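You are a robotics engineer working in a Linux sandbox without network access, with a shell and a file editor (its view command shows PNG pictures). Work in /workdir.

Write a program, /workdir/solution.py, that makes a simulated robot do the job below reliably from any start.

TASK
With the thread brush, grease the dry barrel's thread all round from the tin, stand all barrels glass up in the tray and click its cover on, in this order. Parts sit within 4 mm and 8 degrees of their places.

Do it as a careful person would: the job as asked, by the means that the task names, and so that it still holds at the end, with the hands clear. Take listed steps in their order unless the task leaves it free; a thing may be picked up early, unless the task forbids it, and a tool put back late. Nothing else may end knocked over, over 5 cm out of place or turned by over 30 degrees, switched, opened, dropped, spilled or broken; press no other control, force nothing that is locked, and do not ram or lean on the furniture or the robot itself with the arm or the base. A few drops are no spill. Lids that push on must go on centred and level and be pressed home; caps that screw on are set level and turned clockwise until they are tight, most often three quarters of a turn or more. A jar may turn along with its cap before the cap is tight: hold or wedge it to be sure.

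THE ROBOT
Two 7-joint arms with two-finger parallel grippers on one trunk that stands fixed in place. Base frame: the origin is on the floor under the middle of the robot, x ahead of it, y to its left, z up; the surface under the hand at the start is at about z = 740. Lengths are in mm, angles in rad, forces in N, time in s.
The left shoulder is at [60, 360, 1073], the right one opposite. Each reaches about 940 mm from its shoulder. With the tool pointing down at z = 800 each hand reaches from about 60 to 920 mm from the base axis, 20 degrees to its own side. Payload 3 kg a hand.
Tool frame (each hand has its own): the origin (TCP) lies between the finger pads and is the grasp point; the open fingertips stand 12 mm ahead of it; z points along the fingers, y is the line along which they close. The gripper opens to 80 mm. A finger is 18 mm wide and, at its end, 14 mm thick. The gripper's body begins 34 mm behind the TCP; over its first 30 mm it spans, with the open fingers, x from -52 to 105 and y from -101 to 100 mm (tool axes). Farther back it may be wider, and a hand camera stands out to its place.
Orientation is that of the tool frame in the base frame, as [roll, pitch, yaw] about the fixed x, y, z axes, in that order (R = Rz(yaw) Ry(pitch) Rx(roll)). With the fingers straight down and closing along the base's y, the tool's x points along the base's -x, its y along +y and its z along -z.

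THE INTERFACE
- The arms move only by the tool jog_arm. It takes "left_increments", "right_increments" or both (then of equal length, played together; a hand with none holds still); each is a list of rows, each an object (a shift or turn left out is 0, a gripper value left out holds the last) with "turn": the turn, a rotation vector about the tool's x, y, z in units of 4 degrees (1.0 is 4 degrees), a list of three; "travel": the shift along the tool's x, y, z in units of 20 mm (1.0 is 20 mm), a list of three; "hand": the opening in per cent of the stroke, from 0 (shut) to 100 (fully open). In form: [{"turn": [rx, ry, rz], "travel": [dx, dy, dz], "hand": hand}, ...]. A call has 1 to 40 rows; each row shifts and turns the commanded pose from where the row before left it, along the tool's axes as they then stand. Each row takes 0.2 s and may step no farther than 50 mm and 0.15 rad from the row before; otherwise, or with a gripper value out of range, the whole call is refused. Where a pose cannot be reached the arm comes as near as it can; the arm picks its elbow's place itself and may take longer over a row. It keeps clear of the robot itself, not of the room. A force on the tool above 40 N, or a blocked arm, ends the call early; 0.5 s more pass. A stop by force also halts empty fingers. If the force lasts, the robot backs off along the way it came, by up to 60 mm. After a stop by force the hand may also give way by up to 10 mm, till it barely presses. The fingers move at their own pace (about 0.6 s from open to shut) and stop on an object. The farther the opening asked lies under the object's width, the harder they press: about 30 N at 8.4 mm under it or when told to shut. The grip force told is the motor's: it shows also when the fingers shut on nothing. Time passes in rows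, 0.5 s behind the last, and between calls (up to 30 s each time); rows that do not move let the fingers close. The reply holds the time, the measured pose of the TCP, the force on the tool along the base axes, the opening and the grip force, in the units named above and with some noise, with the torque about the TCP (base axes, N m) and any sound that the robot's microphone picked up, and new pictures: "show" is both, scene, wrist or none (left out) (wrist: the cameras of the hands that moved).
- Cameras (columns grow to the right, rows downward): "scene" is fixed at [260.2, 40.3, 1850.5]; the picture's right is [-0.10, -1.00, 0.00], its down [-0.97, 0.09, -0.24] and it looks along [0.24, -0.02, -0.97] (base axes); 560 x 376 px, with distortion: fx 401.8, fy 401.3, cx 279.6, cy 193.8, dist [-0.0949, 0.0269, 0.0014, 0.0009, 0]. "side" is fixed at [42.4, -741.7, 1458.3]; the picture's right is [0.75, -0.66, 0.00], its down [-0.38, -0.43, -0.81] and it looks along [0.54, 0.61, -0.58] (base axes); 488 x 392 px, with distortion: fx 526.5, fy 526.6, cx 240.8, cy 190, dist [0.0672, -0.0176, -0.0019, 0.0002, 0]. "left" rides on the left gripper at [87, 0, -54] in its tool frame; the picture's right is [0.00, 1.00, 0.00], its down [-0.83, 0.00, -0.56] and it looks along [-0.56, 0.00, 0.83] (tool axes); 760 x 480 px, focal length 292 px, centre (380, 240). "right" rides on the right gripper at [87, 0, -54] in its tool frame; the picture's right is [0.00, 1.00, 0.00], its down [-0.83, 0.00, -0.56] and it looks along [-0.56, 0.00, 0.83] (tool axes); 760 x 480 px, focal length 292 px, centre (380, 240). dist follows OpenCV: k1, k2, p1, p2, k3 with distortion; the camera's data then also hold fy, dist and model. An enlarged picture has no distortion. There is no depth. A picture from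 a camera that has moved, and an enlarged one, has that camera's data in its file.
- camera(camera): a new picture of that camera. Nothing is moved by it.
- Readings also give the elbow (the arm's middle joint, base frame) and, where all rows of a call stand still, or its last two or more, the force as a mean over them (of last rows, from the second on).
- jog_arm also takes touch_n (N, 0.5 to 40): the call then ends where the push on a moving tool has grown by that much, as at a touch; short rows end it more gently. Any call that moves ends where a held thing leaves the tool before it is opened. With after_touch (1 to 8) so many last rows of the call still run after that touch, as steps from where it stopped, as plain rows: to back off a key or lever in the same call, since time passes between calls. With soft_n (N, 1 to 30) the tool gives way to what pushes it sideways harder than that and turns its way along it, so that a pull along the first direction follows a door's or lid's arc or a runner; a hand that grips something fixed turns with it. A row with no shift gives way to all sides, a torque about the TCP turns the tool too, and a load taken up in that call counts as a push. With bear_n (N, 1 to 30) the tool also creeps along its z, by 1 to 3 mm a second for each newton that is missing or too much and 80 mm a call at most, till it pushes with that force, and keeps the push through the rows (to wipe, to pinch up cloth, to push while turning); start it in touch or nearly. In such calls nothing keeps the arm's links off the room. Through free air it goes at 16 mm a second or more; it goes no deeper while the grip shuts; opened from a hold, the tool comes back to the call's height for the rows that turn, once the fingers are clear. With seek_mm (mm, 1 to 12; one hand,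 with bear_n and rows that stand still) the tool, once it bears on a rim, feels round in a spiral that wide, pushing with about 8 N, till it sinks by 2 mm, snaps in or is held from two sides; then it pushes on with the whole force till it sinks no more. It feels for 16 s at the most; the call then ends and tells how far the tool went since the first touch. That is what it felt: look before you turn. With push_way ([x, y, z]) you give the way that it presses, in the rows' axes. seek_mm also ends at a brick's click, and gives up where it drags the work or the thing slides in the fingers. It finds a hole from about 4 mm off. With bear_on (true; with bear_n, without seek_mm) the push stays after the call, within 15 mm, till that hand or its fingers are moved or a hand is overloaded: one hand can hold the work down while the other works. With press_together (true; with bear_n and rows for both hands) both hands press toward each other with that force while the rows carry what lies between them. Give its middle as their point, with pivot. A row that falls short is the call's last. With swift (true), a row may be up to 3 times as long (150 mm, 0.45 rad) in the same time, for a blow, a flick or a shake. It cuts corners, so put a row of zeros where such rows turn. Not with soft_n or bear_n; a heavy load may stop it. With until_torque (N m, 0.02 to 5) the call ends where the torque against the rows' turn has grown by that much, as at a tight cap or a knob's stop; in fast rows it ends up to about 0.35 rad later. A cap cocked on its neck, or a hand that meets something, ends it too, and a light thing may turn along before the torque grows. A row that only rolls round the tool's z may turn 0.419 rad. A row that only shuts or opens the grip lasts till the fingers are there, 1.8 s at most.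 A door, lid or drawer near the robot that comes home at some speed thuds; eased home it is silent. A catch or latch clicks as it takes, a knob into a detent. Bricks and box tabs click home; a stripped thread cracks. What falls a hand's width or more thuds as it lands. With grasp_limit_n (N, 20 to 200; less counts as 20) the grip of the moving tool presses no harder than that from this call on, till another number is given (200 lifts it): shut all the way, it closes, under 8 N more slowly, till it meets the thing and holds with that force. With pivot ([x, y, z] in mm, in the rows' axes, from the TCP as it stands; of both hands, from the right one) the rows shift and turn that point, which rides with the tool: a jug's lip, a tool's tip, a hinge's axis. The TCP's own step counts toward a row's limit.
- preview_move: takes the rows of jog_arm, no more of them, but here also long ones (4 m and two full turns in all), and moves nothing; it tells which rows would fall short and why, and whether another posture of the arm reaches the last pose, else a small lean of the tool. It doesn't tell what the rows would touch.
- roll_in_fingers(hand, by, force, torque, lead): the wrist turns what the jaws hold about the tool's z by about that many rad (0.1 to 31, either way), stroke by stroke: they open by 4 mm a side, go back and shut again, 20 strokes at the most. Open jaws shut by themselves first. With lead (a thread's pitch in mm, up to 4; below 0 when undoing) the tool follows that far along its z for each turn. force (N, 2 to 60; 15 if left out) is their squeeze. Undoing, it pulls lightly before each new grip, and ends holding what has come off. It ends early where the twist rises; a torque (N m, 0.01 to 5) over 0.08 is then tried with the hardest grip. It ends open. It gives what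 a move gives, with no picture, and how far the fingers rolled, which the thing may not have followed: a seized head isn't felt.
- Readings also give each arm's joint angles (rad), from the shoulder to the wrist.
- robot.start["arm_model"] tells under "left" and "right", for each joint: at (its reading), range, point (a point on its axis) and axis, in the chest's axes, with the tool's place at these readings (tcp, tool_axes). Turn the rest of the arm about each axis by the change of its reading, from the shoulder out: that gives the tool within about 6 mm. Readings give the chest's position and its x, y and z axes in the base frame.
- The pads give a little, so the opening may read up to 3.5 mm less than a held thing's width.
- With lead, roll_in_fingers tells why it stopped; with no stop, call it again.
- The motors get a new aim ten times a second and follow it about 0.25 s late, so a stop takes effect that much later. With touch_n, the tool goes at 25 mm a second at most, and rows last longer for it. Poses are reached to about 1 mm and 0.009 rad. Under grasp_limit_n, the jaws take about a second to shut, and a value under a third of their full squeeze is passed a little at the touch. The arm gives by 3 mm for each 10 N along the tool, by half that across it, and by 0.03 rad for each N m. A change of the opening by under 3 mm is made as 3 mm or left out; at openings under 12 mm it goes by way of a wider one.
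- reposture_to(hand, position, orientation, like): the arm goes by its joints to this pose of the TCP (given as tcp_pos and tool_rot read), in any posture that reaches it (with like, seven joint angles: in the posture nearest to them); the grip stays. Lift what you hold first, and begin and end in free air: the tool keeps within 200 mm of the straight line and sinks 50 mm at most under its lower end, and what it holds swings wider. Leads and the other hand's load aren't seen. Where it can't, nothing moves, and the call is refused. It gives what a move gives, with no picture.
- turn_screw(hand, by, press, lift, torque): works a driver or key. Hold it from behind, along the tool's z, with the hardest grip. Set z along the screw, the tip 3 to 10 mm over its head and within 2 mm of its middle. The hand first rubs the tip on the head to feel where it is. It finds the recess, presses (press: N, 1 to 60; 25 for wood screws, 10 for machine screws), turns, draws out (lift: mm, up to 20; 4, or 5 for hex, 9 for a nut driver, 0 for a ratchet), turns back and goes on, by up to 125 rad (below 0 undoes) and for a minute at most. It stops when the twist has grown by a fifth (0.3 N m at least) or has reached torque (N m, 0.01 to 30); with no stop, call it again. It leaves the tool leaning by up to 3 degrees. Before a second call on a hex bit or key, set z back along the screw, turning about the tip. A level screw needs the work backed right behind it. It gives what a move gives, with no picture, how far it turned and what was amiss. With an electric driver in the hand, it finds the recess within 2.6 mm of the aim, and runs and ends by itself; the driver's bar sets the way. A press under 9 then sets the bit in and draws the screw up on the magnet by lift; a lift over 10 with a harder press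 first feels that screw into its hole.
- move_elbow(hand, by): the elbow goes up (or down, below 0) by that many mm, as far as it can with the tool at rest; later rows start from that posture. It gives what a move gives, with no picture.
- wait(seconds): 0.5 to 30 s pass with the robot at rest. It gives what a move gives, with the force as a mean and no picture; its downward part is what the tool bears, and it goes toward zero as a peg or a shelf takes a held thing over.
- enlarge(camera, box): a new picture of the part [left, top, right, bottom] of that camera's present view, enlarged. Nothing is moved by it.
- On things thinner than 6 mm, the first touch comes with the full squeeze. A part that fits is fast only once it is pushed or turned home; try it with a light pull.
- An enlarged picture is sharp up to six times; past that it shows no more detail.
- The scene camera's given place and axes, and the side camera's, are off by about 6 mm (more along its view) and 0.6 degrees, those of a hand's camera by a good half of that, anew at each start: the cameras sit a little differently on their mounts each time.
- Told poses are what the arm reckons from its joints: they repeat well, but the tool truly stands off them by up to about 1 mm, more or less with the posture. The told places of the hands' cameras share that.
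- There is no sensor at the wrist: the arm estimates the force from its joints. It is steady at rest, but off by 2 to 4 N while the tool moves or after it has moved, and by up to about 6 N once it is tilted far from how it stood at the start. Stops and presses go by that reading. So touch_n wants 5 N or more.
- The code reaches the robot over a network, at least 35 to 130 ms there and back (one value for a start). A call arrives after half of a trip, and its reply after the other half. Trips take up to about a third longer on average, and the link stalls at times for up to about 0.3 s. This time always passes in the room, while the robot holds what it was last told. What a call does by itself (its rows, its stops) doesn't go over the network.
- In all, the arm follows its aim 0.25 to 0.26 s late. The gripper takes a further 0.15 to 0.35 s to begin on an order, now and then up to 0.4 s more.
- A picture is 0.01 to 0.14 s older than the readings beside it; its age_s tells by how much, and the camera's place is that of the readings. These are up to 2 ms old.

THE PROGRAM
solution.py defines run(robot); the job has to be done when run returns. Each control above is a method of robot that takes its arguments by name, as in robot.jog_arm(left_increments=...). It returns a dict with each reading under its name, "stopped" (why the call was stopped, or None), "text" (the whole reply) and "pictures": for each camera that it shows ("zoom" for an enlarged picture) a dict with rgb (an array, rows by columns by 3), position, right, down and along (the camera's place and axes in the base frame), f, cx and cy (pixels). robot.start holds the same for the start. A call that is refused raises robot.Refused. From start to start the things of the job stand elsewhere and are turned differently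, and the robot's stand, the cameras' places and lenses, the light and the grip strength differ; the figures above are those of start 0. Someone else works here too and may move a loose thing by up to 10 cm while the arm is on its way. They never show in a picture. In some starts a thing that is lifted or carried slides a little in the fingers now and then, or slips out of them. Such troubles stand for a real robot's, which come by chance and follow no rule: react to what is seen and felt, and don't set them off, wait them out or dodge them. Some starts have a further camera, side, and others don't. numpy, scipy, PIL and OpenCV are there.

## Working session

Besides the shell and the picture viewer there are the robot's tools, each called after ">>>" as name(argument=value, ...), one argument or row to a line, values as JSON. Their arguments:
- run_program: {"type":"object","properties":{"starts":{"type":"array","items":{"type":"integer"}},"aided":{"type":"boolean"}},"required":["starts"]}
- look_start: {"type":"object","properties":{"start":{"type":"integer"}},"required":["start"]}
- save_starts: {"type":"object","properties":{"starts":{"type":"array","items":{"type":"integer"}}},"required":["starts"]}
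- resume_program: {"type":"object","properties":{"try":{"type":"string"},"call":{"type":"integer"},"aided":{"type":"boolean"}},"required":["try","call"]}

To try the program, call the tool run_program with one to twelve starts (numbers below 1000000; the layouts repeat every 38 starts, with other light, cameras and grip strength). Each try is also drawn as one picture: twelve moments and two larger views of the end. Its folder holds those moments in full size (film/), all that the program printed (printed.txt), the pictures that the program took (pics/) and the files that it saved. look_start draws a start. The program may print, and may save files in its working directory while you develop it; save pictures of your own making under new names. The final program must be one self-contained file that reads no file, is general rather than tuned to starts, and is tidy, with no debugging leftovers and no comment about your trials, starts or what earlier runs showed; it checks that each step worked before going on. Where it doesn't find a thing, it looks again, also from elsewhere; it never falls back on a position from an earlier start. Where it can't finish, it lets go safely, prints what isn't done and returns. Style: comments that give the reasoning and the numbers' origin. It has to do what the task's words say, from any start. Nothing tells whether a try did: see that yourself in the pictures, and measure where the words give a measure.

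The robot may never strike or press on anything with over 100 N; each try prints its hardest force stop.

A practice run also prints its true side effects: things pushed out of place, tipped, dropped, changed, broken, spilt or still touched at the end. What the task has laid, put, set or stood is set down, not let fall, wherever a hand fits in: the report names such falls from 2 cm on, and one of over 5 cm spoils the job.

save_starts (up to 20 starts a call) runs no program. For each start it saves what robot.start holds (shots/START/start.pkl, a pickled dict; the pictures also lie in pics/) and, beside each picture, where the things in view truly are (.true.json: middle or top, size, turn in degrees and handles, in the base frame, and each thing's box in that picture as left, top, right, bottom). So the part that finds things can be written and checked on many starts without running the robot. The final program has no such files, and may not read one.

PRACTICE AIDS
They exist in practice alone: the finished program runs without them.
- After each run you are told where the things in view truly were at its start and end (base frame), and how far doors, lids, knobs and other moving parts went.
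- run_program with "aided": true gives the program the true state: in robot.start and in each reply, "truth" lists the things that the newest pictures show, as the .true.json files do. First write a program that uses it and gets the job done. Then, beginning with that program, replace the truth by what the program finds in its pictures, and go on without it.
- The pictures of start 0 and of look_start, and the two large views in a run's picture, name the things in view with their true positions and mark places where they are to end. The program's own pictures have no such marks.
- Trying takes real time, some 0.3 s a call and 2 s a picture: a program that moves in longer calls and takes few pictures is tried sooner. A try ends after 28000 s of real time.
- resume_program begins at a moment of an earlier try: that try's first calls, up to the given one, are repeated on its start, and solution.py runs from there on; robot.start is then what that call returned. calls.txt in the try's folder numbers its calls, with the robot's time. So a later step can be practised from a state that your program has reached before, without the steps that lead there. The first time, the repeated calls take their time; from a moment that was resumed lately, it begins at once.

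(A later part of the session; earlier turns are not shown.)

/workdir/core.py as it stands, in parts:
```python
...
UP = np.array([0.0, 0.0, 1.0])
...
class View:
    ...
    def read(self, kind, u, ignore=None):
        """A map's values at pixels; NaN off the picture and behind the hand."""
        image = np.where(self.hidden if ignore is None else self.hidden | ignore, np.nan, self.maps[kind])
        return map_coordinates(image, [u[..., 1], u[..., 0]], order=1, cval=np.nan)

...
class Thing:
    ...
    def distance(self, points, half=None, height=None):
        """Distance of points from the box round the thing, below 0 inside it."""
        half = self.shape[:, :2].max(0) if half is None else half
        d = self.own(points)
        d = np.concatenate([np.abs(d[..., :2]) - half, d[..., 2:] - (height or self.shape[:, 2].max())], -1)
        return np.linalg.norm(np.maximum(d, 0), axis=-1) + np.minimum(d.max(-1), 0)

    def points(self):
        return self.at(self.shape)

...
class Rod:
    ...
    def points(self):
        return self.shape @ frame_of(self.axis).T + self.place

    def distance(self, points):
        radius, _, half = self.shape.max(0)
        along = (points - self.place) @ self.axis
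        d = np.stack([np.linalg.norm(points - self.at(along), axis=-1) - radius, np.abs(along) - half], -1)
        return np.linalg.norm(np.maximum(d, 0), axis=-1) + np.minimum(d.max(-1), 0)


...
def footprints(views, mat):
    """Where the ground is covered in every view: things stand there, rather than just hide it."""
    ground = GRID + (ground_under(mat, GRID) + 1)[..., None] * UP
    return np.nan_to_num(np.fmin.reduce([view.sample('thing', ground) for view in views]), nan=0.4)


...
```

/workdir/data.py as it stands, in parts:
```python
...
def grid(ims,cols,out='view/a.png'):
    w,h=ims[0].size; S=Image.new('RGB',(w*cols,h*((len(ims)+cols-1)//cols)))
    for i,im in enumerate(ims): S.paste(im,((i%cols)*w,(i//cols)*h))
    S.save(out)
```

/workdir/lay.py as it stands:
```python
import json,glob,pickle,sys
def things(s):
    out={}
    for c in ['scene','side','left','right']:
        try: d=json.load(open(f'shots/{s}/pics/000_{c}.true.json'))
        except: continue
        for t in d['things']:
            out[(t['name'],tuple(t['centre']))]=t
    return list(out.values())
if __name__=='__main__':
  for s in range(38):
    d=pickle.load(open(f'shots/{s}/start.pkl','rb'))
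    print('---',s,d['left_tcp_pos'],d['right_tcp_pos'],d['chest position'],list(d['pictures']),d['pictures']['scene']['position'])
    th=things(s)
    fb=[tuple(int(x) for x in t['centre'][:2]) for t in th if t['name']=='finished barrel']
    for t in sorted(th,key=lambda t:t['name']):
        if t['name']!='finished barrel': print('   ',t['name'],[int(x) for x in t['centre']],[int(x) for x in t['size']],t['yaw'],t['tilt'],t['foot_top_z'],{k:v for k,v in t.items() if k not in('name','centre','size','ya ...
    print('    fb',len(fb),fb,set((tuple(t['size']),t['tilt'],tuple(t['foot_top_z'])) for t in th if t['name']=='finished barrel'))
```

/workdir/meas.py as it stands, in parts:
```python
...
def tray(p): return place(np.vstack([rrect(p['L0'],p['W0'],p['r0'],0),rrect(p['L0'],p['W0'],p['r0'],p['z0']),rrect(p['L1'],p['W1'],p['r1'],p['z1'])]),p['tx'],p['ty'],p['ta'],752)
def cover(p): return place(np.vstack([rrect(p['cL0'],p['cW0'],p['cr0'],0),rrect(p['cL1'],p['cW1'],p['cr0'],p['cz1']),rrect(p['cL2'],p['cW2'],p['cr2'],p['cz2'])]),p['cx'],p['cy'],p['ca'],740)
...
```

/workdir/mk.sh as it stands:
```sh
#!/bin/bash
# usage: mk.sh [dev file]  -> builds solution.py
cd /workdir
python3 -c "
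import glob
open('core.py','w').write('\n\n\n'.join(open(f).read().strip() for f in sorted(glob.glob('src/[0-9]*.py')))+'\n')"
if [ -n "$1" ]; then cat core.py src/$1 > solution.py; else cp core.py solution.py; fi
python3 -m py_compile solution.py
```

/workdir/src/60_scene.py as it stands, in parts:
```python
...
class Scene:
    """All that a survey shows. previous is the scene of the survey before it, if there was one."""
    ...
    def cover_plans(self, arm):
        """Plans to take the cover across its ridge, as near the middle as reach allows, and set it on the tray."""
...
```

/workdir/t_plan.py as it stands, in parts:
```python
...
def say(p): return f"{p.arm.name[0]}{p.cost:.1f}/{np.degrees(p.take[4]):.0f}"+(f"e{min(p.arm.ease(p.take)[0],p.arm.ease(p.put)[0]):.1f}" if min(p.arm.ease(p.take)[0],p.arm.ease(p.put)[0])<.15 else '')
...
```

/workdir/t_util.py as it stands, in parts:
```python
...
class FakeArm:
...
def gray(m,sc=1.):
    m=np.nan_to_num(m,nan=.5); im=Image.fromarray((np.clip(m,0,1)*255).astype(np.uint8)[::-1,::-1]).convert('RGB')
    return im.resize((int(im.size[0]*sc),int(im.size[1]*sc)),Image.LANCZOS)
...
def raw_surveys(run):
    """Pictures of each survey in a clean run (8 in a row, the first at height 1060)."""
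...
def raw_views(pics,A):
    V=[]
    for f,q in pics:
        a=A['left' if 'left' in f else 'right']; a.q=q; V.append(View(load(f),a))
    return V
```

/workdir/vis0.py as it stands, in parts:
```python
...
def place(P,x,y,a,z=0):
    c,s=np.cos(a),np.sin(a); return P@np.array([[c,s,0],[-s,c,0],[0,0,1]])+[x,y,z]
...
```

>>> resume_program(
  try="081_start226",
  call=910,
  aided=true,
)

```text
start 226: the program ran to its end; ended at 2109 s after 89 calls; force stops 0; side effects: none; picture: runs/084_start226/film.png
truly, at the start (base frame, mm): thread brush middle [420.0, -95.0, 774.0], turned 90.0 degrees; dry barrel middle [472.0, -45.0, 770.0], turned 160.0 degrees; small blister tray middle [566.0, -9.0, 763.0], turned -94.0 degrees; finished barrel middle [374.0, -132.0, 770.0], turned -6.0 degrees; finished barrel middle [457.0, 39.0, 770.0], turned -43.0 degrees; finished barrel middle [673.0, 60.0, 770.0], turned 27.0 degrees; finished barrel middle [681.0, 263.0, 770.0], turned 65.0 degrees; finished barrel middle [386.0, 58.0, 770.0], turned -17.0 degrees; finished barrel middle [432.0, 142.0, 770.0], turned 113.0 degrees; finished barrel middle [676.0, -134.0, 770.0], turned 14.0 degrees; small clear cover middle [586.0, -430.0, 762.0], turned 130.0 degrees; grease tin middle [483.0, -187.0, 762.0], turned -108.0 degrees; lot hole plate middle [575.0, 165.0, 754.0], turned -94.0 degrees; tray leaflet middle [848.0, 44.0, 873.0], turned -91.0 degrees; sealed finger cot pack middle [925.0, -430.0, 775.0], turned -97.0 degrees
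truly, at the end (base frame, mm): thread brush middle [419.0, -95.0, 774.0], turned 91.0 degrees; finished barrel middle [585.0, -77.0, 774.0], turned 89.0 degrees; small blister tray middle [566.0, -9.0, 763.0], turned -94.0 degrees; finished barrel middle [588.0, -33.0, 774.0], turned -45.0 degrees; finished barrel middle [544.0, 14.0, 774.0], turned -94.0 degrees; finished barrel middle [542.0, -31.0, 774.0], turned 36.0 degrees; finished barrel middle [541.0, -74.0, 774.0], turned 6.0 degrees; finished barrel middle [593.0, 59.0, 774.0], turned -31.0 degrees; finished barrel middle [547.0, 59.0, 774.0], turned 5.0 degrees; dry barrel middle [590.0, 11.0, 774.0], turned -39.0 degrees; small clear cover middle [566.0, -9.0, 790.0], turned -94.0 degrees; grease tin middle [484.0, -185.0, 762.0], turned -108.0 degrees
```

```bash
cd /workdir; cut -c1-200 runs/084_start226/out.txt
```

```text
   unwind 10 left survey [-0.36, -0.58, 0.0, 2.76, 0.0, 1.01, -0.28] [-0.333, -0.588, -0.024, 2.779, -0.017, 0.951, -0.342] None
   unwind 20 right survey [-0.36, -0.59, 0.0, 2.77, 0.0, 0.97, -0.32] [-0.344, -0.593, -0.016, 2.78, -0.01, 0.953, -0.353] None
plan 21 t 1950 seat_next 0 left 13.7 [735.0, 144.7, 760.4, -0.2, 0.2] [655.3, -160.0, 773.9, -0.0, 0.2]
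  # 30 seat_next>deliver>lower>lower stopped in row 10 (left hand): the force on the tool changed by as much as was asked; the commanded pose now lies on the row's line, as far along as the tool got [
   lower 1.8 [1.  0.3 1.3]
plan 33 t 1985 seat_next 0 left 4.4 [660.0, -148.0, 770.9, -1.6, 0.5] [445.7, 66.7, 782.0, -2.5, -1.0]
  # 42 seat_next>deliver>lower>lower stopped in row 10 (left hand): the force on the tool changed by as much as was asked; the commanded pose now lies on the row's line, as far along as the tool got [
   lower 2.3 [ 3.4 -1.1  1.6]
plan 47 t 2025 seat_next 0 right 0.6 [450.0, 70.0, 787.0, 1.4, 0.0] [540.2, -75.2, 791.0, 0.7, 0.0]
   held 55 finished  [-2.1  0.2  1.8] tilt 0
   lower 1.8 [0.2 0.4 7.8]
plan 61 t 2048 close_tray 0 right 1.0 [586.4, -429.8, 784.1, -0.9, -0.1] [565.9, -10.0, 811.6, 1.5, -0.1]
plan 74 t 2075 close_tray 0 right 1.0 [584.4, -431.5, 784.1, -0.9, -0.1] [565.6, -10.2, 811.6, 1.5, -0.1]
   held 81 small cle [ 0.5  0.4 -9.3] tilt 0
  # 83 close_tray>lay_cover_on stopped in row 10 (right hand): the force on the tool changed by as much as was asked; the commanded pose now lies on the row's line, as far along as the tool got []
  # 84 close_tray stopped in row 10 (right hand): the force on the tool changed by as much as was asked; the commanded pose now lies on the row's line, as far along as the tool got ['heard: snap']
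The job is done.
```

View /workdir/runs/084_start226/film.png

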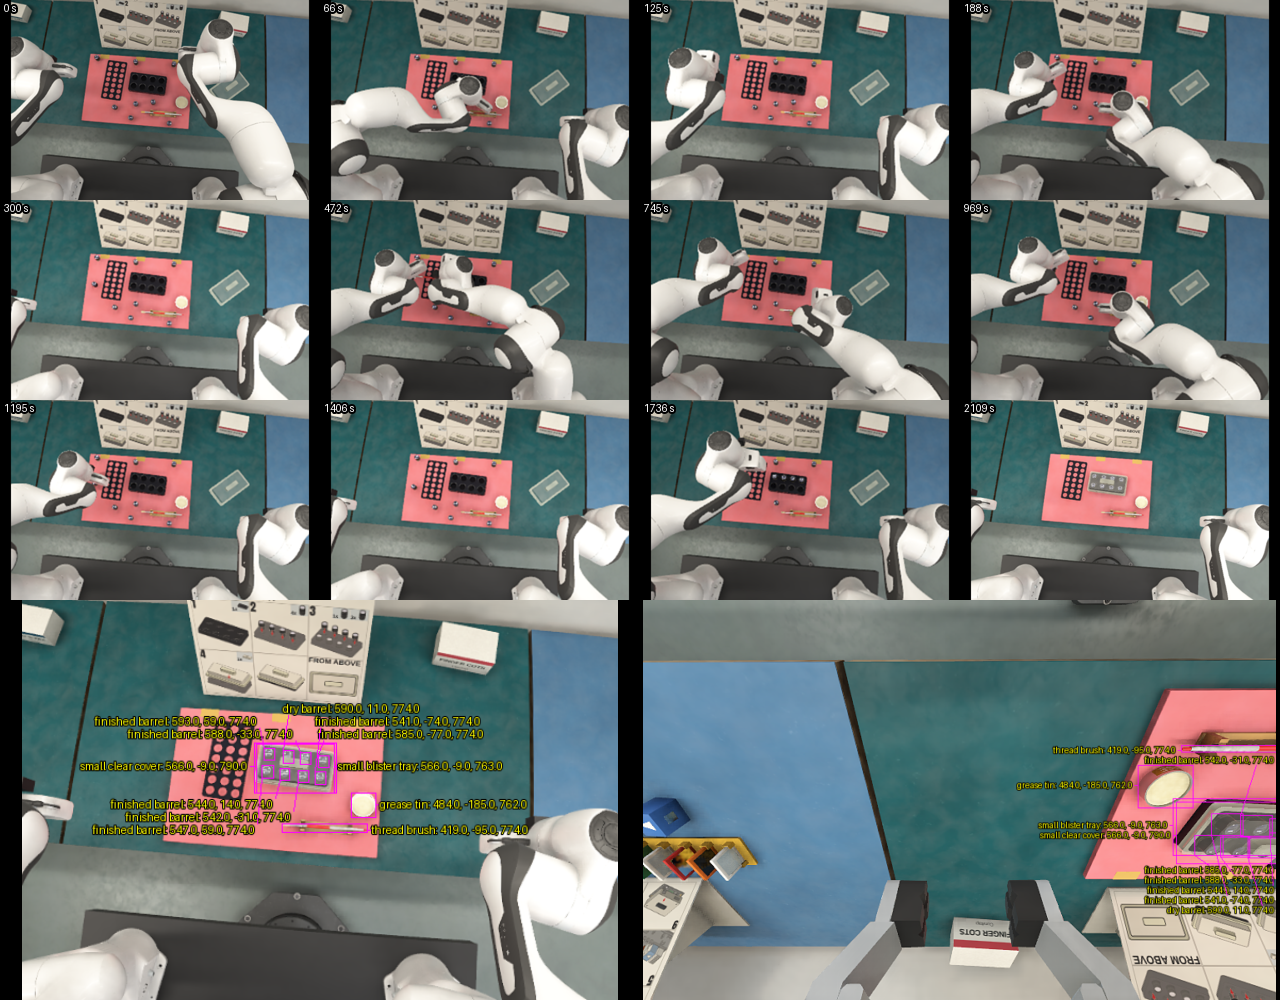

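```bash
cd /workdir && ./mk.sh && diff /tmp/solution_081.py solution.py; awk 'length>120' solution.py; python3 -m pyflakes solution.py 2>&1 | head; md5sum solution.py; rm -rf /tmp/src_085; cp -r src /tmp/src_085; cp solution.py /tmp/solution_085.py
```

```text
607c607
<         if confirmed > 0.55 or confirmed > 0.1 and after > max(0.45, before - 0.1):
---
>         if confirmed > 0.55 or confirmed > 0.1 and after > max(0.45, before - confirmed):
823,824c823,824
< def calibrate(arm, views, things):
<     """Find how this hand's camera sits on its mount from how things shift between its views.
---
> def calibrate(arms, views, things, doubt):
>     """Find how each hand's camera sits on its mount from how things shift between its views.
826c826,828
<     The slack is what the robot's description gives: a good 3 mm and 0.3 degrees."""
---
>     The slack is what the robot's description gives, a good 3 mm and 0.3 degrees, times the doubt.
>     Each arm also stands a little off its told pose, so that the two may place a thing 4 mm apart:
>     their views are shifted to meet halfway at the first of the things."""
831,833c833,839
<     slack = np.r_[3, 3, 5, 0.4, 0.4, 0.4, np.tile([4, 4, 0.05], len(things))]
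<     x, _ = fit(outlines_of, np.r_[arm.mount_error, np.zeros(3 * len(things))], slack, reaches=(9, 6, 3, 1.5))
<     arm.mount_error = x[:6]
---
>     slack = np.r_[doubt * np.array([3, 3, 5, 0.4, 0.4, 0.4]), np.tile([4, 4, 0.05], len(things))]
>     shifts = {}
>     for arm in arms:
>         x, _ = fit(outlines_of, np.r_[arm.mount_error, np.zeros(3 * len(things))], slack, reaches=(9, 6, 3, 1.5))
>         arm.mount_error, shifts[arm] = x[:6], x[6:8]
>     for view in views:
>         view.told_place[:2] -= np.clip(shifts[view.arm] - mean(list(shifts.values())), -3, 3)
958a965,969
> def extra_width(rod, q):
>     """How much wider than usual a barrel is between the fingers: not at all, unless it is taken by its ends."""
>     return (BARREL_HEIGHT - 2 * BARREL_RADIUS) * (abs(rod.axis @ axes(q)[:, 1]) > 0.7)
> 
> 
967,968c978,979
<         for arm in arms:
<             calibrate(arm, views, [self.tray])
---
>         doubt = 0.1 if previous else 1  # the first survey, with all barrels out, shows the mounts best
>         calibrate(arms, views, [self.tray], doubt)
977,978c988
<         for arm in arms:
<             calibrate(arm, views, [self.tray] + [barrel for barrel in self.barrels if barrel.upright])
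---
>         calibrate(arms, views, [self.tray] + [barrel for barrel in self.barrels if barrel.upright], doubt)
1100a1111,1123
>     def end_grips(self, arm, barrel):
>         """The same for a lying barrel that has rolled against something, so that only its ends are free.
> 
>         These are 20 mm wide, so the fingers may stand a little aside or askew; shutting, they turn it square."""
>         across = np.cross(barrel.axis, UP)
>         yaws = np.r_[yaws_along(across, 0), yaws_along(across, 1)]
>         for lean, off, skew in product(np.radians(np.arange(-40, 41, 10)), (0, -4, 4), (0, -0.3, 0.3)):
>             qs = pose_for(barrel.place + off * across, PAD, yaws + skew, lean)
>             qs = at_height(qs, barrel.place[2] - 5 + tip_depth(lean))
>             cost = self.cost(arm, qs, WIDE + extra_width(barrel, qs[0]), [barrel])
>             if cost.min() < NO_WAY:
>                 yield cost.min() + abs(off) / 8 + 4 * abs(skew), qs[cost.argmin()]
> 
1107a1131,1132
>             elif extra_width(rod, take):
>                 yaws, lean = yaws_along(np.cross(result.axis, UP), int(axis[1] < 0)), take[4]
1112c1137
<                 there = self.cost(arm, qs, NARROW, [rod])
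---
>                 there = self.cost(arm, qs, NARROW + extra_width(rod, take), [rod])
1144c1169,1172
<             plans += self.carries(arms, barrel, self.layings(arms, barrel), 5)
---
>             layings = self.layings(arms, barrel)
>             plans += self.carries(arms, barrel, layings, 5)
>             plans += [plan for arm in arms for cost, take in self.end_grips(arm, barrel)  # last, to spare the glass
>                       for plan in self.deliveries(arm, barrel, take, layings, cost + 6)]
1180,1182c1208,1210
< # The tuft covers half of the thread's 15 mm at a time. These heights of its tip over the foot are
< # the middles of the two halves, plus 0.7 mm since the brush rises toward its tip.
< THREAD_ROWS = (9.5, 17.0)
---
> # The tuft covers half of the thread's 15 mm at a time. These heights of its tip over the foot are the
> # middles of the two halves; the upper has 0.7 mm more, so that the tuft gets well clear of the lower.
> THREAD_ROWS = (8.7, 17.0)
1341c1369,1370
<         self.travel(arm, at_height(q, HOVER), opening=WIDE)
---
>         wider = extra_width(barrel, q)
>         self.travel(arm, at_height(q, HOVER), opening=WIDE + wider)
1354c1383
<         self.take(arm, barrel, q, BARREL_HELD)
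---
>         self.take(arm, barrel, q, BARREL_HELD + wider)
1572c1601
<         # An even coat reads 0.8 to 0.9 and a thin patch less. Light alone may pull the reading down, so
---
>         # An even coat reads about 0.9 and a thin patch under 0.8. Light alone may pull the reading down, so
1576c1605
<         readings, enough = thinnest_coats(views, self.foot), np.clip(1.04 - 0.08 * self.coats, 0.6, 0.8)
---
>         readings, enough = thinnest_coats(views, self.foot), np.clip(0.97 - 0.05 * self.coats, 0.6, 0.82)
1593c1622,1623
<                     self.stroke(side, self.rows_to_brush[0])
---
>                     # The tip's height is known to 2 mm, so after a thin coat another height is tried.
>                     self.stroke(side, self.rows_to_brush[0] - 2 * (self.coats % 2))
1598a1629
>             self.left.missed.append(self.left.load.back_to)  # another grip puts the thin patch elsewhere in the roll
python3.13: No module named pyflakes
d4872d7bcef1ffb590683f8e00f76171  solution.py
```

>>> run_program(
  starts=[234,235,236,237,238,239,240,241,242,243,244,245],
)

```text
start 234: the program ran to its end; ended at 904 s after 460 calls; force stops 0; side effects: none; picture: runs/085_start234/film.png
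truly, at the start (base frame, mm): thread brush middle [570.0, -95.0, 774.0], turned 90.0 degrees; dry barrel middle [625.0, -56.0, 770.0], turned 154.0 degrees; small blister tray middle [757.0, -60.0, 763.0], turned -88.0 degrees; finished barrel middle [626.0, 64.0, 770.0], turned -3.0 degrees; finished barrel middle [809.0, 76.0, 770.0], turned -6.0 degrees; finished barrel middle [546.0, 95.0, 770.0], turned 56.0 degrees; finished barrel middle [840.0, -20.0, 770.0], turned -175.0 degrees; finished barrel middle [670.0, -76.0, 770.0], turned 102.0 degrees; finished barrel middle [635.0, -2.0, 770.0], turned 154.0 degrees; finished barrel middle [785.0, 278.0, 770.0], turned -161.0 degrees; small clear cover middle [669.0, -478.0, 762.0], turned -69.0 degrees; lot hole plate middle [725.0, 165.0, 754.0], turned -94.0 degrees; grease tin middle [632.0, -156.0, 762.0], turned -106.0 degrees
truly, at the end (base frame, mm): thread brush middle [569.0, -93.0, 774.0], turned 90.0 degrees; finished barrel middle [781.0, -126.0, 774.0], turned 132.0 degrees; small blister tray middle [756.0, -59.0, 763.0], turned -88.0 degrees; finished barrel middle [780.0, -81.0, 774.0], turned -19.0 degrees; finished barrel middle [735.0, -82.0, 774.0], turned 12.0 degrees; finished barrel middle [777.0, 10.0, 774.0], turned -11.0 degrees; finished barrel middle [737.0, -128.0, 774.0], turned 144.0 degrees; finished barrel middle [779.0, -35.0, 774.0], turned 140.0 degrees; finished barrel middle [734.0, -38.0, 774.0], turned -170.0 degrees; dry barrel middle [732.0, 8.0, 774.0], turned 116.0 degrees; small clear cover middle [756.0, -59.0, 790.0], turned 92.0 degrees
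Starting over from a fresh look: the left arm did not get there (stopped in row 10 (left hand): the held thing left the tool; the commanded pose is now the measured one)
Starting over from a fresh look: the left arm did not get there (stopped in row 10 (left hand): the held thing left the tool; the commanded pose is now the measured one)
The job is done.

start 235: the program ran to its end; ended at 592 s after 296 calls; force stops 0; side effects: none; picture: runs/085_start235/film.png
truly, at the start (base frame, mm): thread brush middle [470.0, -145.0, 774.0], turned 90.0 degrees; dry barrel middle [673.0, 225.0, 770.0], turned -99.0 degrees; small blister tray middle [647.0, -102.0, 763.0], turned -94.0 degrees; finished barrel middle [688.0, 31.0, 770.0], turned -7.0 degrees; finished barrel middle [737.0, -64.0, 770.0], turned 127.0 degrees; finished barrel middle [558.0, -81.0, 770.0], turned 2.0 degrees; finished barrel middle [505.0, 197.0, 770.0], turned -107.0 degrees; finished barrel middle [536.0, -29.0, 770.0], turned 105.0 degrees; finished barrel middle [489.0, 24.0, 770.0], turned 4.0 degrees; finished barrel middle [564.0, 236.0, 770.0], turned -157.0 degrees; small clear cover middle [539.0, -446.0, 762.0], turned 144.0 degrees; grease tin middle [539.0, -235.0, 762.0], turned -77.0 degrees; lot hole plate middle [595.0, 127.0, 754.0], turned -95.0 degrees; tray leaflet middle [891.0, -68.0, 873.0], turned -91.0 degrees
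truly, at the end (base frame, mm): thread brush middle [469.0, -145.0, 774.0], turned 90.0 degrees; finished barrel middle [664.0, -172.0, 774.0], turned 35.0 degrees; small blister tray middle [646.0, -103.0, 763.0], turned -93.0 degrees; finished barrel middle [622.0, -125.0, 774.0], turned 4.0 degrees; finished barrel middle [620.0, -169.0, 774.0], turned 152.0 degrees; finished barrel middle [628.0, -33.0, 774.0], turned -158.0 degrees; finished barrel middle [668.0, -126.0, 774.0], turned 91.0 degrees; finished barrel middle [670.0, -80.0, 774.0], turned -13.0 degrees; finished barrel middle [625.0, -79.0, 774.0], turned 166.0 degrees; dry barrel middle [673.0, -36.0, 774.0], turned -119.0 degrees; small clear cover middle [646.0, -103.0, 790.0], turned -93.0 degrees; grease tin middle [539.0, -235.0, 762.0], turned -77.0 degrees
The job is done.

start 236: the program ran to its end; ended at 1153 s after 549 calls; force stops 0; side effects: none; picture: runs/085_start236/film.png
truly, at the start (base frame, mm): thread brush middle [470.0, -45.0, 774.0], turned 90.0 degrees; dry barrel middle [662.0, 128.0, 770.0], turned -121.0 degrees; small blister tray middle [658.0, -4.0, 763.0], turned 84.0 degrees; finished barrel middle [516.0, -6.0, 770.0], turned 148.0 degrees; finished barrel middle [563.0, 101.0, 770.0], turned -108.0 degrees; finished barrel middle [651.0, 276.0, 770.0], turned 105.0 degrees; finished barrel middle [571.0, 305.0, 770.0], turned 146.0 degrees; finished barrel middle [466.0, 144.0, 770.0], turned 90.0 degrees; finished barrel middle [647.0, 324.0, 770.0], turned -147.0 degrees; finished barrel middle [463.0, 208.0, 770.0], turned -128.0 degrees; small clear cover middle [647.0, -329.0, 762.0], turned -172.0 degrees; grease tin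 middle [547.0, -72.0, 762.0], turned -95.0 degrees; lot hole plate middle [625.0, 215.0, 754.0], turned -94.0 degrees
truly, at the end (base frame, mm): thread brush middle [471.0, -44.0, 774.0], turned 90.0 degrees; dry barrel middle [683.0, 17.0, 774.0], turned -110.0 degrees; small blister tray middle [658.0, -4.0, 763.0], turned 84.0 degrees; finished barrel middle [674.0, -72.0, 774.0], turned 122.0 degrees; finished barrel middle [639.0, 22.0, 774.0], turned -154.0 degrees; finished barrel middle [631.0, -68.0, 774.0], turned 90.0 degrees; finished barrel middle [634.0, -23.0, 774.0], turned 143.0 degrees; finished barrel middle [687.0, 62.0, 774.0], turned 73.0 degrees; finished barrel middle [643.0, 66.0, 774.0], turned -148.0 degrees; finished barrel middle [678.0, -28.0, 774.0], turned -154.0 degrees; small clear cover middle [647.0, -329.0, 762.0], turned -172.0 degrees; lot hole plate middle [625.0, 215.0, 754.0], turned -94.0 degrees
Starting over from a fresh look: no way to reach it
Starting over from a fresh look: no way to reach it
Starting over from a fresh look: no way to reach it
Starting over from a fresh look: no way to reach it
Starting over from a fresh look: no way to reach it
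Starting over from a fresh look: no way to reach it
Starting over from a fresh look: no way to reach it
Starting over from a fresh look: no way to reach it
Starting over from a fresh look: no way to reach it
Starting over from a fresh look: no way to reach it
Starting over from a fresh look: no way to reach it
Starting over from a fresh look: no way to reach it
Starting over from a fresh look: no way to reach it
Starting over from a fresh look: no way to reach it
Starting over from a fresh look: no way to reach it
Not done: clicking the cover on

start 237: the program ran to its end; ended at 695 s after 349 calls; force stops 0; side effects: none; picture: runs/085_start237/film.png
truly, at the start (base frame, mm): thread brush middle [520.0, -195.0, 774.0], turned 90.0 degrees; dry barrel middle [743.0, -354.0, 758.0], turned 139.0 degrees; small blister tray middle [690.0, -145.0, 763.0], turned -90.0 degrees; finished barrel middle [594.0, -57.0, 770.0], turned 41.0 degrees; finished barrel middle [653.0, -14.0, 770.0], turned -170.0 degrees; finished barrel middle [766.0, 176.0, 770.0], turned -46.0 degrees; finished barrel middle [617.0, 177.0, 770.0], turned -106.0 degrees; finished barrel middle [500.0, 142.0, 770.0], turned -135.0 degrees; finished barrel middle [501.0, 88.0, 770.0], turned 144.0 degrees; finished barrel middle [749.0, -282.0, 770.0], turned 29.0 degrees; small clear cover middle [635.0, -489.0, 762.0], turned 151.0 degrees; grease tin middle [587.0, -275.0, 762.0], turned -81.0 degrees; lot hole plate middle [675.0, 65.0, 754.0], turned -94.0 degrees
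truly, at the end (base frame, mm): thread brush middle [519.0, -193.0, 774.0], turned 90.0 degrees; finished barrel middle [710.0, -202.0, 774.0], turned -124.0 degrees; small blister tray middle [690.0, -133.0, 763.0], turned -91.0 degrees; finished barrel middle [668.0, -66.0, 774.0], turned 22.0 degrees; finished barrel middle [667.0, -111.0, 774.0], turned 166.0 degrees; finished barrel middle [665.0, -201.0, 774.0], turned -31.0 degrees; finished barrel middle [714.0, -112.0, 774.0], turned -157.0 degrees; finished barrel middle [711.0, -158.0, 774.0], turned 121.0 degrees; finished barrel middle [666.0, -157.0, 774.0], turned 25.0 degrees; dry barrel middle [713.0, -67.0, 774.0], turned 175.0 degrees; small clear cover middle [690.0, -133.0, 790.0], turned -90.0 degrees; grease tin middle [587.0, -275.0, 762.0], turned -81.0 degrees
Starting over from a fresh look: a pocket shows no glass
The job is done.

start 238: the program ran to its end; ended at 613 s after 315 calls; force stops 0; side effects: none; picture: runs/085_start238/film.png
truly, at the start (base frame, mm): thread brush middle [520.0, -95.0, 774.0], turned 90.0 degrees; dry barrel middle [592.0, -30.0, 770.0], turned 131.0 degrees; small blister tray middle [695.0, -20.0, 763.0], turned -90.0 degrees; finished barrel middle [497.0, 124.0, 770.0], turned 22.0 degrees; finished barrel middle [802.0, 97.0, 770.0], turned 122.0 degrees; finished barrel middle [771.0, -156.0, 770.0], turned -119.0 degrees; finished barrel middle [779.0, 40.0, 770.0], turned 85.0 degrees; finished barrel middle [476.0, 68.0, 770.0], turned 104.0 degrees; finished barrel middle [784.0, -103.0, 770.0], turned 46.0 degrees; finished barrel middle [678.0, -176.0, 770.0], turned 166.0 degrees; small clear cover middle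 [664.0, -353.0, 762.0], turned -162.0 degrees; grease tin middle [592.0, -190.0, 762.0], turned -84.0 degrees; lot hole plate middle [675.0, 165.0, 754.0], turned -94.0 degrees
truly, at the end (base frame, mm): thread brush middle [519.0, -95.0, 774.0], turned 90.0 degrees; finished barrel middle [717.0, -87.0, 774.0], turned 180.0 degrees; small blister tray middle [694.0, -19.0, 763.0], turned -90.0 degrees; finished barrel middle [717.0, 50.0, 774.0], turned 6.0 degrees; finished barrel middle [671.0, -87.0, 774.0], turned 105.0 degrees; finished barrel middle [671.0, 3.0, 774.0], turned -134.0 degrees; finished barrel middle [673.0, -41.0, 774.0], turned 60.0 degrees; finished barrel middle [717.0, -41.0, 774.0], turned 84.0 degrees; finished barrel middle [671.0, 49.0, 774.0], turned 60.0 degrees; dry barrel middle [716.0, 4.0, 774.0], turned 137.0 degrees; small clear cover middle [694.0, -19.0, 790.0], turned -90.0 degrees; grease tin middle [592.0, -190.0, 762.0], turned -84.0 degrees
The job is done.

start 239: the program ran to its end; ended at 595 s after 307 calls; force stops 0; side effects: none; picture: runs/085_start239/film.png
truly, at the start (base frame, mm): thread brush middle [470.0, -95.0, 774.0], turned 90.0 degrees; dry barrel middle [565.0, 52.0, 770.0], turned -100.0 degrees; small blister tray middle [630.0, -56.0, 763.0], turned 176.0 degrees; finished barrel middle [643.0, 271.0, 770.0], turned -79.0 degrees; finished barrel middle [568.0, 261.0, 770.0], turned -127.0 degrees; finished barrel middle [457.0, 58.0, 770.0], turned -104.0 degrees; finished barrel middle [689.0, 46.0, 770.0], turned 130.0 degrees; finished barrel middle [448.0, 151.0, 770.0], turned 39.0 degrees; finished barrel middle [735.0, 255.0, 770.0], turned 166.0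 degrees; finished barrel middle [699.0, -163.0, 770.0], turned 61.0 degrees; small clear cover middle [769.0, -366.0, 762.0], turned 99.0 degrees; lot hole plate middle [625.0, 165.0, 754.0], turned -94.0 degrees; grease tin middle [605.0, -193.0, 762.0], turned -93.0 degrees
truly, at the end (base frame, mm): thread brush middle [471.0, -94.0, 774.0], turned 90.0 degrees; finished barrel middle [563.0, -74.0, 774.0], turned 157.0 degrees; small blister tray middle [632.0, -56.0, 763.0], turned 176.0 degrees; finished barrel middle [611.0, -31.0, 774.0], turned -76.0 degrees; finished barrel middle [653.0, -79.0, 774.0], turned -130.0 degrees; finished barrel middle [657.0, -35.0, 774.0], turned -152.0 degrees; finished barrel middle [609.0, -78.0, 774.0], turned 109.0 degrees; finished barrel middle [698.0, -83.0, 774.0], turned 10.0 degrees; finished barrel middle [565.0, -29.0, 774.0], turned 40.0 degrees; dry barrel middle [700.0, -37.0, 774.0], turned -99.0 degrees; small clear cover middle [632.0, -56.0, 790.0], turned -4.0 degrees; grease tin middle [605.0, -193.0, 762.0], turned -93.0 degrees
The job is done.

start 240: the program ran to its end; ended at 667 s after 343 calls; force stops 0; side effects: none; picture: runs/085_start240/film.png
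truly, at the start (base frame, mm): thread brush middle [420.0, -145.0, 774.0], turned 90.0 degrees; dry barrel middle [687.0, 26.0, 770.0], turned 25.0 degrees; small blister tray middle [568.0, -136.0, 763.0], turned -174.0 degrees; finished barrel middle [423.0, 207.0, 770.0], turned -117.0 degrees; finished barrel middle [526.0, -22.0, 770.0], turned 140.0 degrees; finished barrel middle [654.0, 220.0, 770.0], turned -104.0 degrees; finished barrel middle [394.0, 115.0, 770.0], turned -119.0 degrees; finished barrel middle [628.0, -22.0, 770.0], turned 144.0 degrees; finished barrel middle [412.0, 63.0, 770.0], turned 47.0 degrees; finished barrel middle [401.0, 13.0, 770.0], turned 92.0 degrees; small clear cover middle [690.0, -416.0, 762.0], turned 31.0 degrees; lot hole plate middle [575.0, 115.0, 754.0], turned -94.0 degrees; grease tin middle [517.0, -245.0, 762.0], turned -89.0 degrees; tray leaflet middle [846.0, -25.0, 873.0], turned -89.0 degrees
truly, at the end (base frame, mm): thread brush middle [420.0, -145.0, 774.0], turned 90.0 degrees; finished barrel middle [501.0, -165.0, 774.0], turned -107.0 degrees; small blister tray middle [567.0, -135.0, 763.0], turned -174.0 degrees; finished barrel middle [541.0, -115.0, 774.0], turned -173.0 degrees; finished barrel middle [498.0, -120.0, 774.0], turned -86.0 degrees; finished barrel middle [637.0, -150.0, 774.0], turned -140.0 degrees; finished barrel middle [546.0, -160.0, 774.0], turned 170.0 degrees; finished barrel middle [592.0, -154.0, 774.0], turned 18.0 degrees; finished barrel middle [586.0, -112.0, 774.0], turned 46.0 degrees; dry barrel middle [632.0, -106.0, 774.0], turned -10.0 degrees; small clear cover middle [567.0, -135.0, 790.0], turned 6.0 degrees; grease tin middle [517.0, -245.0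, 762.0], turned -89.0 degrees
Starting over from a fresh look: the right arm did not get there (stopped in row 8 (right hand): the held thing left the tool; the commanded pose is now the measured one)
The job is done.

start 241: the program ran to its end; ended at 1817 s after 873 calls; force stops 0; side effects: none; picture: runs/085_start241/film.png
truly, at the start (base frame, mm): thread brush middle [420.0, -145.0, 774.0], turned 90.0 degrees; dry barrel middle [365.0, -140.0, 770.0], turned 4.0 degrees; small blister tray middle [560.0, -86.0, 763.0], turned -92.0 degrees; finished barrel middle [608.0, 188.0, 770.0], turned 62.0 degrees; finished barrel middle [675.0, -164.0, 770.0], turned 110.0 degrees; finished barrel middle [398.0, 206.0, 770.0], turned -63.0 degrees; finished barrel middle [474.0, -12.0, 770.0], turned 47.0 degrees; finished barrel middle [401.0, 27.0, 770.0], turned -86.0 degrees; finished barrel middle [430.0, 89.0, 770.0], turned 67.0 degrees; finished barrel middle [639.0, -222.0, 770.0], turned 178.0 degrees; small clear cover middle [563.0, -421.0, 762.0], turned 177.0 degrees; grease tin middle [482.0, -250.0, 762.0], turned -91.0 degrees; lot hole plate middle [544.0, 91.0, 754.0], turned -95.0 degrees; tray leaflet middle [857.0, -26.0, 873.0], turned -86.0 degrees
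truly, at the end (base frame, mm): thread brush middle [421.0, -143.0, 774.0], turned 90.0 degrees; dry barrel middle [583.0, -153.0, 774.0], turned 25.0 degrees; small blister tray middle [560.0, -85.0, 763.0], turned -92.0 degrees; finished barrel middle [539.0, -61.0, 774.0], turned 29.0 degrees; finished barrel middle [537.0, -152.0, 774.0], turned 108.0 degrees; finished barrel middle [586.0, -17.0, 774.0], turned -88.0 degrees; finished barrel middle [582.0, -108.0, 774.0], turned -6.0 degrees; finished barrel middle [585.0, -63.0, 774.0], turned -81.0 degrees; finished barrel middle [539.0, -17.0, 774.0], turned 16.0 degrees; finished barrel middle [537.0, -107.0, 774.0], turned 165.0 degrees; small clear cover middle [563.0, -421.0, 762.0], turned 177.0 degrees; grease tin middle [482.0, -250.0, 762.0], turned -91.0 degrees
Starting over from a fresh look: the left arm did not get there (stopped in row 5 (left hand): the held thing left the tool; the commanded pose is now the measured one)
Starting over from a fresh look: the thread is not greased all round
Starting over from a fresh look: the left arm did not get there (stopped in row 10 (left hand): the held thing left the tool; the commanded pose is now the measured one)
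Starting over from a fresh look: the left arm did not get there (stopped in row 6 (left hand): the held thing left the tool; the commanded pose is now the measured one)
Starting over from a fresh look: the right arm did not get there (stopped in row 21 (left hand): the held thing left the tool; the commanded pose is now the measured one)
Starting over from a fresh look: a barrel is not where it was
Starting over from a fresh look: no way to reach it
Starting over from a fresh look: no way to reach it
Starting over from a fresh look: no way to reach it
Starting over from a fresh look: no way to reach it
Starting over from a fresh look: no way to reach it
Starting over from a fresh look: no way to reach it
Starting over from a fresh look: no way to reach it
Starting over from a fresh look: no way to reach it
Starting over from a fresh look: no way to reach it
Starting over from a fresh look: no way to reach it
Starting over from a fresh look: no way to reach it
Starting over from a fresh look: no way to reach it
Starting over from a fresh look: no way to reach it
Starting over from a fresh look: no way to reach it
Starting over from a fresh look: no way to reach it
Not done: clicking the cover on

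start 242: the program ran to its end; ended at 1012 s after 475 calls; force stops 0; side effects: none; picture: runs/085_start242/film.png
truly, at the start (base frame, mm): thread brush middle [570.0, -45.0, 774.0], turned 90.0 degrees; dry barrel middle [783.0, 4.0, 770.0], turned -127.0 degrees; small blister tray middle [765.0, -156.0, 763.0], turned 72.0 degrees; finished barrel middle [684.0, 304.0, 770.0], turned 161.0 degrees; finished barrel middle [885.0, 187.0, 752.0], turned -88.0 degrees; finished barrel middle [770.0, 320.0, 770.0], turned 149.0 degrees; finished barrel middle [555.0, 112.0, 770.0], turned -171.0 degrees; finished barrel middle [727.0, 6.0, 770.0], turned -150.0 degrees; finished barrel middle [724.0, 109.0, 770.0], turned -35.0 degrees; finished barrel middle [804.0, 110.0, 770.0], turned -140.0 degrees; small clear cover middle [827.0, -385.0, 762.0], turned -167.0 degrees; grease tin middle [634.0, -117.0, 762.0], turned -93.0 degrees
truly, at the end (base frame, mm): thread brush middle [571.0, -43.0, 774.0], turned 90.0 degrees; finished barrel middle [767.0, -87.0, 774.0], turned 6.0 degrees; small blister tray middle [767.0, -157.0, 763.0], turned 72.0 degrees; finished barrel middle [782.0, -184.0, 774.0], turned 142.0 degrees; finished barrel middle [724.0, -215.0, 774.0], turned 49.0 degrees; finished barrel middle [768.0, -227.0, 774.0], turned -65.0 degrees; finished barrel middle [795.0, -142.0, 774.0], turned 162.0 degrees; finished barrel middle [753.0, -128.0, 774.0], turned 177.0 degrees; finished barrel middle [739.0, -170.0, 774.0], turned 126.0 degrees; dry barrel middle [810.0, -100.0, 774.0], turned 174.0 degrees; small clear cover middle [767.0, -157.0, 790.0], turned -108.0 degrees
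Starting over from a fresh look: the left arm did not get there (stopped in row 8 (left hand): the held thing left the tool; the commanded pose is now the measured one)
Starting over from a fresh look: the left arm did not get there (stopped in row 10 (left hand): the held thing left the tool; the commanded pose is now the measured one)
The job is done.

start 243: the program ran to its end; ended at 605 s after 317 calls; force stops 0; side effects: none; picture: runs/085_start243/film.png
truly, at the start (base frame, mm): thread brush middle [620.0, -95.0, 774.0], turned 90.0 degrees; dry barrel middle [711.0, 62.0, 770.0], turned 47.0 degrees; small blister tray middle [766.0, -50.0, 763.0], turned 18.0 degrees; finished barrel middle [559.0, -127.0, 770.0], turned -31.0 degrees; finished barrel middle [812.0, 72.0, 770.0], turned 42.0 degrees; finished barrel middle [901.0, 55.0, 770.0], turned 85.0 degrees; finished barrel middle [620.0, 186.0, 770.0], turned 120.0 degrees; finished barrel middle [775.0, 272.0, 770.0], turned 111.0 degrees; finished barrel middle [869.0, 274.0, 770.0], turned -131.0 degrees; finished barrel middle [718.0, 271.0, 770.0], turned -166.0 degrees; small clear cover middle [721.0, -438.0, 762.0], turned 54.0 degrees; grease tin middle [691.0, -185.0, 762.0], turned -94.0 degrees; lot hole plate middle [775.0, 165.0, 754.0], turned -94.0 degrees
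truly, at the end (base frame, mm): thread brush middle [621.0, -95.0, 774.0], turned 90.0 degrees; finished barrel middle [823.0, -7.0, 774.0], turned 148.0 degrees; small blister tray middle [766.0, -50.0, 763.0], turned 18.0 degrees; finished barrel middle [837.0, -50.0, 774.0], turned -109.0 degrees; finished barrel middle [796.0, -64.0, 774.0], turned 70.0 degrees; finished barrel middle [709.0, -91.0, 774.0], turned 24.0 degrees; finished barrel middle [752.0, -77.0, 774.0], turned 108.0 degrees; finished barrel middle [695.0, -49.0, 774.0], turned -135.0 degrees; finished barrel middle [781.0, -22.0, 774.0], turned 63.0 degrees; dry barrel middle [738.0, -35.0, 774.0], turned 41.0 degrees; small clear cover middle [766.0, -50.0, 790.0], turned 18.0 degrees
The job is done.

start 244: the program ran to its end; ended at 1223 s after 597 calls; force stops 0; side effects: none; picture: runs/085_start244/film.png
truly, at the start (base frame, mm): thread brush middle [570.0, -195.0, 774.0], turned 90.0 degrees; dry barrel middle [576.0, 62.0, 770.0], turned -69.0 degrees; small blister tray middle [736.0, -143.0, 763.0], turned 90.0 degrees; finished barrel middle [587.0, -44.0, 770.0], turned -68.0 degrees; finished barrel middle [645.0, -45.0, 770.0], turned 54.0 degrees; finished barrel middle [710.0, 3.0, 770.0], turned -96.0 degrees; finished barrel middle [806.0, 175.0, 770.0], turned -113.0 degrees; finished barrel middle [827.0, -51.0, 770.0], turned -131.0 degrees; finished barrel middle [854.0, 11.0, 770.0], turned -105.0 degrees; finished barrel middle [624.0, 156.0, 770.0], turned -177.0 degrees; small clear cover middle [738.0, -517.0, 762.0], turned -14.0 degrees; grease tin middle [630.0, -250.0, 762.0], turned -102.0 degrees; lot hole plate middle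 [725.0, 65.0, 754.0], turned -94.0 degrees
truly, at the end (base frame, mm): thread brush middle [571.0, -194.0, 774.0], turned 90.0 degrees; dry barrel middle [716.0, -74.0, 774.0], turned -97.0 degrees; small blister tray middle [738.0, -143.0, 763.0], turned 90.0 degrees; finished barrel middle [761.0, -75.0, 774.0], turned -92.0 degrees; finished barrel middle [760.0, -167.0, 774.0], turned 79.0 degrees; finished barrel middle [761.0, -211.0, 774.0], turned -98.0 degrees; finished barrel middle [716.0, -122.0, 774.0], turned -113.0 degrees; finished barrel middle [715.0, -211.0, 774.0], turned 71.0 degrees; finished barrel middle [717.0, -166.0, 774.0], turned -127.0 degrees; finished barrel middle [762.0, -119.0, 774.0], turned 166.0 degrees; small clear cover middle [738.0, -143.0, 790.0], turned 90.0 degrees; grease tin middle [630.0, -250.0, 762.0], turned -102.0 degrees
Starting over from a fresh look: the brush does not touch the thread
Starting over from a fresh look: the left arm did not get there (stopped in row 6 (left hand): the held thing left the tool; the commanded pose is now the measured one)
Starting over from a fresh look: the brush has turned in the fingers
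Starting over from a fresh look: the left arm did not get there (stopped in row 5 (left hand): the held thing left the tool; the commanded pose is now the measured one)
The job is done.

start 245: the program ran to its end; ended at 600 s after 317 calls; force stops 0; side effects: none; picture: runs/085_start245/film.png
truly, at the start (base frame, mm): thread brush middle [570.0, -195.0, 774.0], turned 90.0 degrees; dry barrel middle [563.0, 107.0, 770.0], turned 53.0 degrees; small blister tray middle [722.0, -136.0, 763.0], turned 168.0 degrees; finished barrel middle [795.0, -5.0, 770.0], turned -23.0 degrees; finished barrel middle [714.0, 174.0, 770.0], turned -177.0 degrees; finished barrel middle [569.0, -32.0, 770.0], turned -165.0 degrees; finished barrel middle [709.0, -23.0, 770.0], turned -51.0 degrees; finished barrel middle [527.0, 22.0, 770.0], turned -16.0 degrees; finished barrel middle [797.0, 160.0, 770.0], turned -30.0 degrees; finished barrel middle [845.0, -8.0, 770.0], turned 44.0 degrees; small clear cover middle [705.0, -540.0, 762.0], turned 25.0 degrees; grease tin middle [640.0, -285.0, 762.0], turned -90.0 degrees; lot hole plate middle [725.0, 65.0, 754.0], turned -94.0 degrees
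truly, at the end (base frame, mm): thread brush middle [570.0, -194.0, 774.0], turned 90.0 degrees; finished barrel middle [653.0, -144.0, 774.0], turned -55.0 degrees; small blister tray middle [723.0, -136.0, 763.0], turned 168.0 degrees; finished barrel middle [741.0, -162.0, 774.0], turned -19.0 degrees; finished barrel middle [705.0, -109.0, 774.0], turned -152.0 degrees; finished barrel middle [784.0, -172.0, 774.0], turned 176.0 degrees; finished barrel middle [750.0, -119.0, 774.0], turned -89.0 degrees; finished barrel middle [794.0, -127.0, 774.0], turned -38.0 degrees; finished barrel middle [696.0, -152.0, 774.0], turned 134.0 degrees; dry barrel middle [661.0, -101.0, 774.0], turned 42.0 degrees; small clear cover middle [723.0, -136.0, 790.0], turned -12.0 degrees; grease tin middle [640.0, -285.0, 762.0], turned -90.0 degrees
The job is done.
```

```bash
cd /workdir
grep -c preview runs/085_start236/calls.txt runs/085_start241/calls.txt; grep preview runs/085_start236/calls.txt | tail -4 | tr '\n' ';'; echo; grep preview runs/085_start241/calls.txt | tail -4 | tr '\n' ';'; echo
cat > t32.py <<'EOF'
exec(open('t_plan.py').read().split("if __name__")[0])
import pickle
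run=sys.argv[1]
A={h:FakeArm(h) for h in('left','right')}; R=raw_surveys(run); S=None; print(len(R))
for i in eval(sys.argv[2]):
    pics=R[i]; V=raw_views(pics,A); S=Scene(V,list(A.values()),S)
    P=[p for a in arms for p in S.cover_plans(a)]
    print(i,pics[0][0][-14:],'tray',S.tray.place.round(),round(np.degrees(S.tray.yaw)),'cover',S.cover.place.round(),round(np.degrees(S.cover.yaw)),'tin',S.tin.place.round(),'mat',S.mat.points().min(0).round(),S.mat.points().max(0).round(),len(P),P and say(min(P,key=lambda p:p.cost)),'backdrop',S.backdrop.distance(S.cover.place+30*UP).round(),S.backdrop.distance(S.tray.place+50*UP).round())
ims=[gray(footprints(V,S.mat)),gray(S.backdrop.gaps/100)]
grid(ims,2,sys.argv[3])
EOF
python3 t32.py runs/085_start236 "[0,1,2,3]" view/a.png & python3 t32.py runs/085_start241 "[0,6,7,8]" view/b.png; wait
```

```text
runs/085_start236/calls.txt:9
runs/085_start241/calls.txt:14
219 432.4 s preview_move;235 462.6 s preview_move;249 485.2 s preview_move;263 508.0 s preview_move;
536 1124.3 s preview_move;561 1177.8 s preview_move;575 1203.3 s preview_move;589 1224.2 s preview_move;
15
20Traceback (most recent call last):
  File "/workdir/t32.py", line 8, in <module>
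    print(i,pics[0][0][-14:],'tray',S.tray.place.round(),round(np.degrees(S.tray.yaw)),'cover',S.cover.place.round(),round(np.degrees(S.cover.yaw)),'tin',S.tin.place.round(),'mat',S.mat.points().min(0).round(),S.mat.points().max(0).round(),len(P),P and say(min(P,key=lambda p:p.cost)),'backdrop',S.backdrop.distance(S.cover.place+30*UP).round(),S.backdrop.distance(S.tray.place+50*UP).round())
                                                                                                                                                                                                                                                                                                        ~~~~~~~~~~~~~~~~~~~^^^^^^^^^^^^^^^^^^^^^
  File "<string>", line 860, in distance
    raise RuntimeError('input and output rank must be > 0')
RuntimeError: input and output rank must be > 0
Traceback (most recent call last):
  File "/workdir/t32.py", line 8, in <module>
    print(i,pics[0][0][-14:],'tray',S.tray.place.round(),round(np.degrees(S.tray.yaw)),'cover',S.cover.place.round(),round(np.degrees(S.cover.yaw)),'tin',S.tin.place.round(),'mat',S.mat.points().min(0).round(),S.mat.points().max(0).round(),len(P),P and say(min(P,key=lambda p:p.cost)),'backdrop',S.backdrop.distance(S.cover.place+30*UP).round(),S.backdrop.distance(S.tray.place+50*UP).round())
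                                                                                                                                                                                                                                                                                                        ~~~~~~~~~~~~~~~~~~~^^^^^^^^^^^^^^^^^^^^^
  File "<string>", line 860, in distance
RuntimeError: input and output rank must be > 0
```

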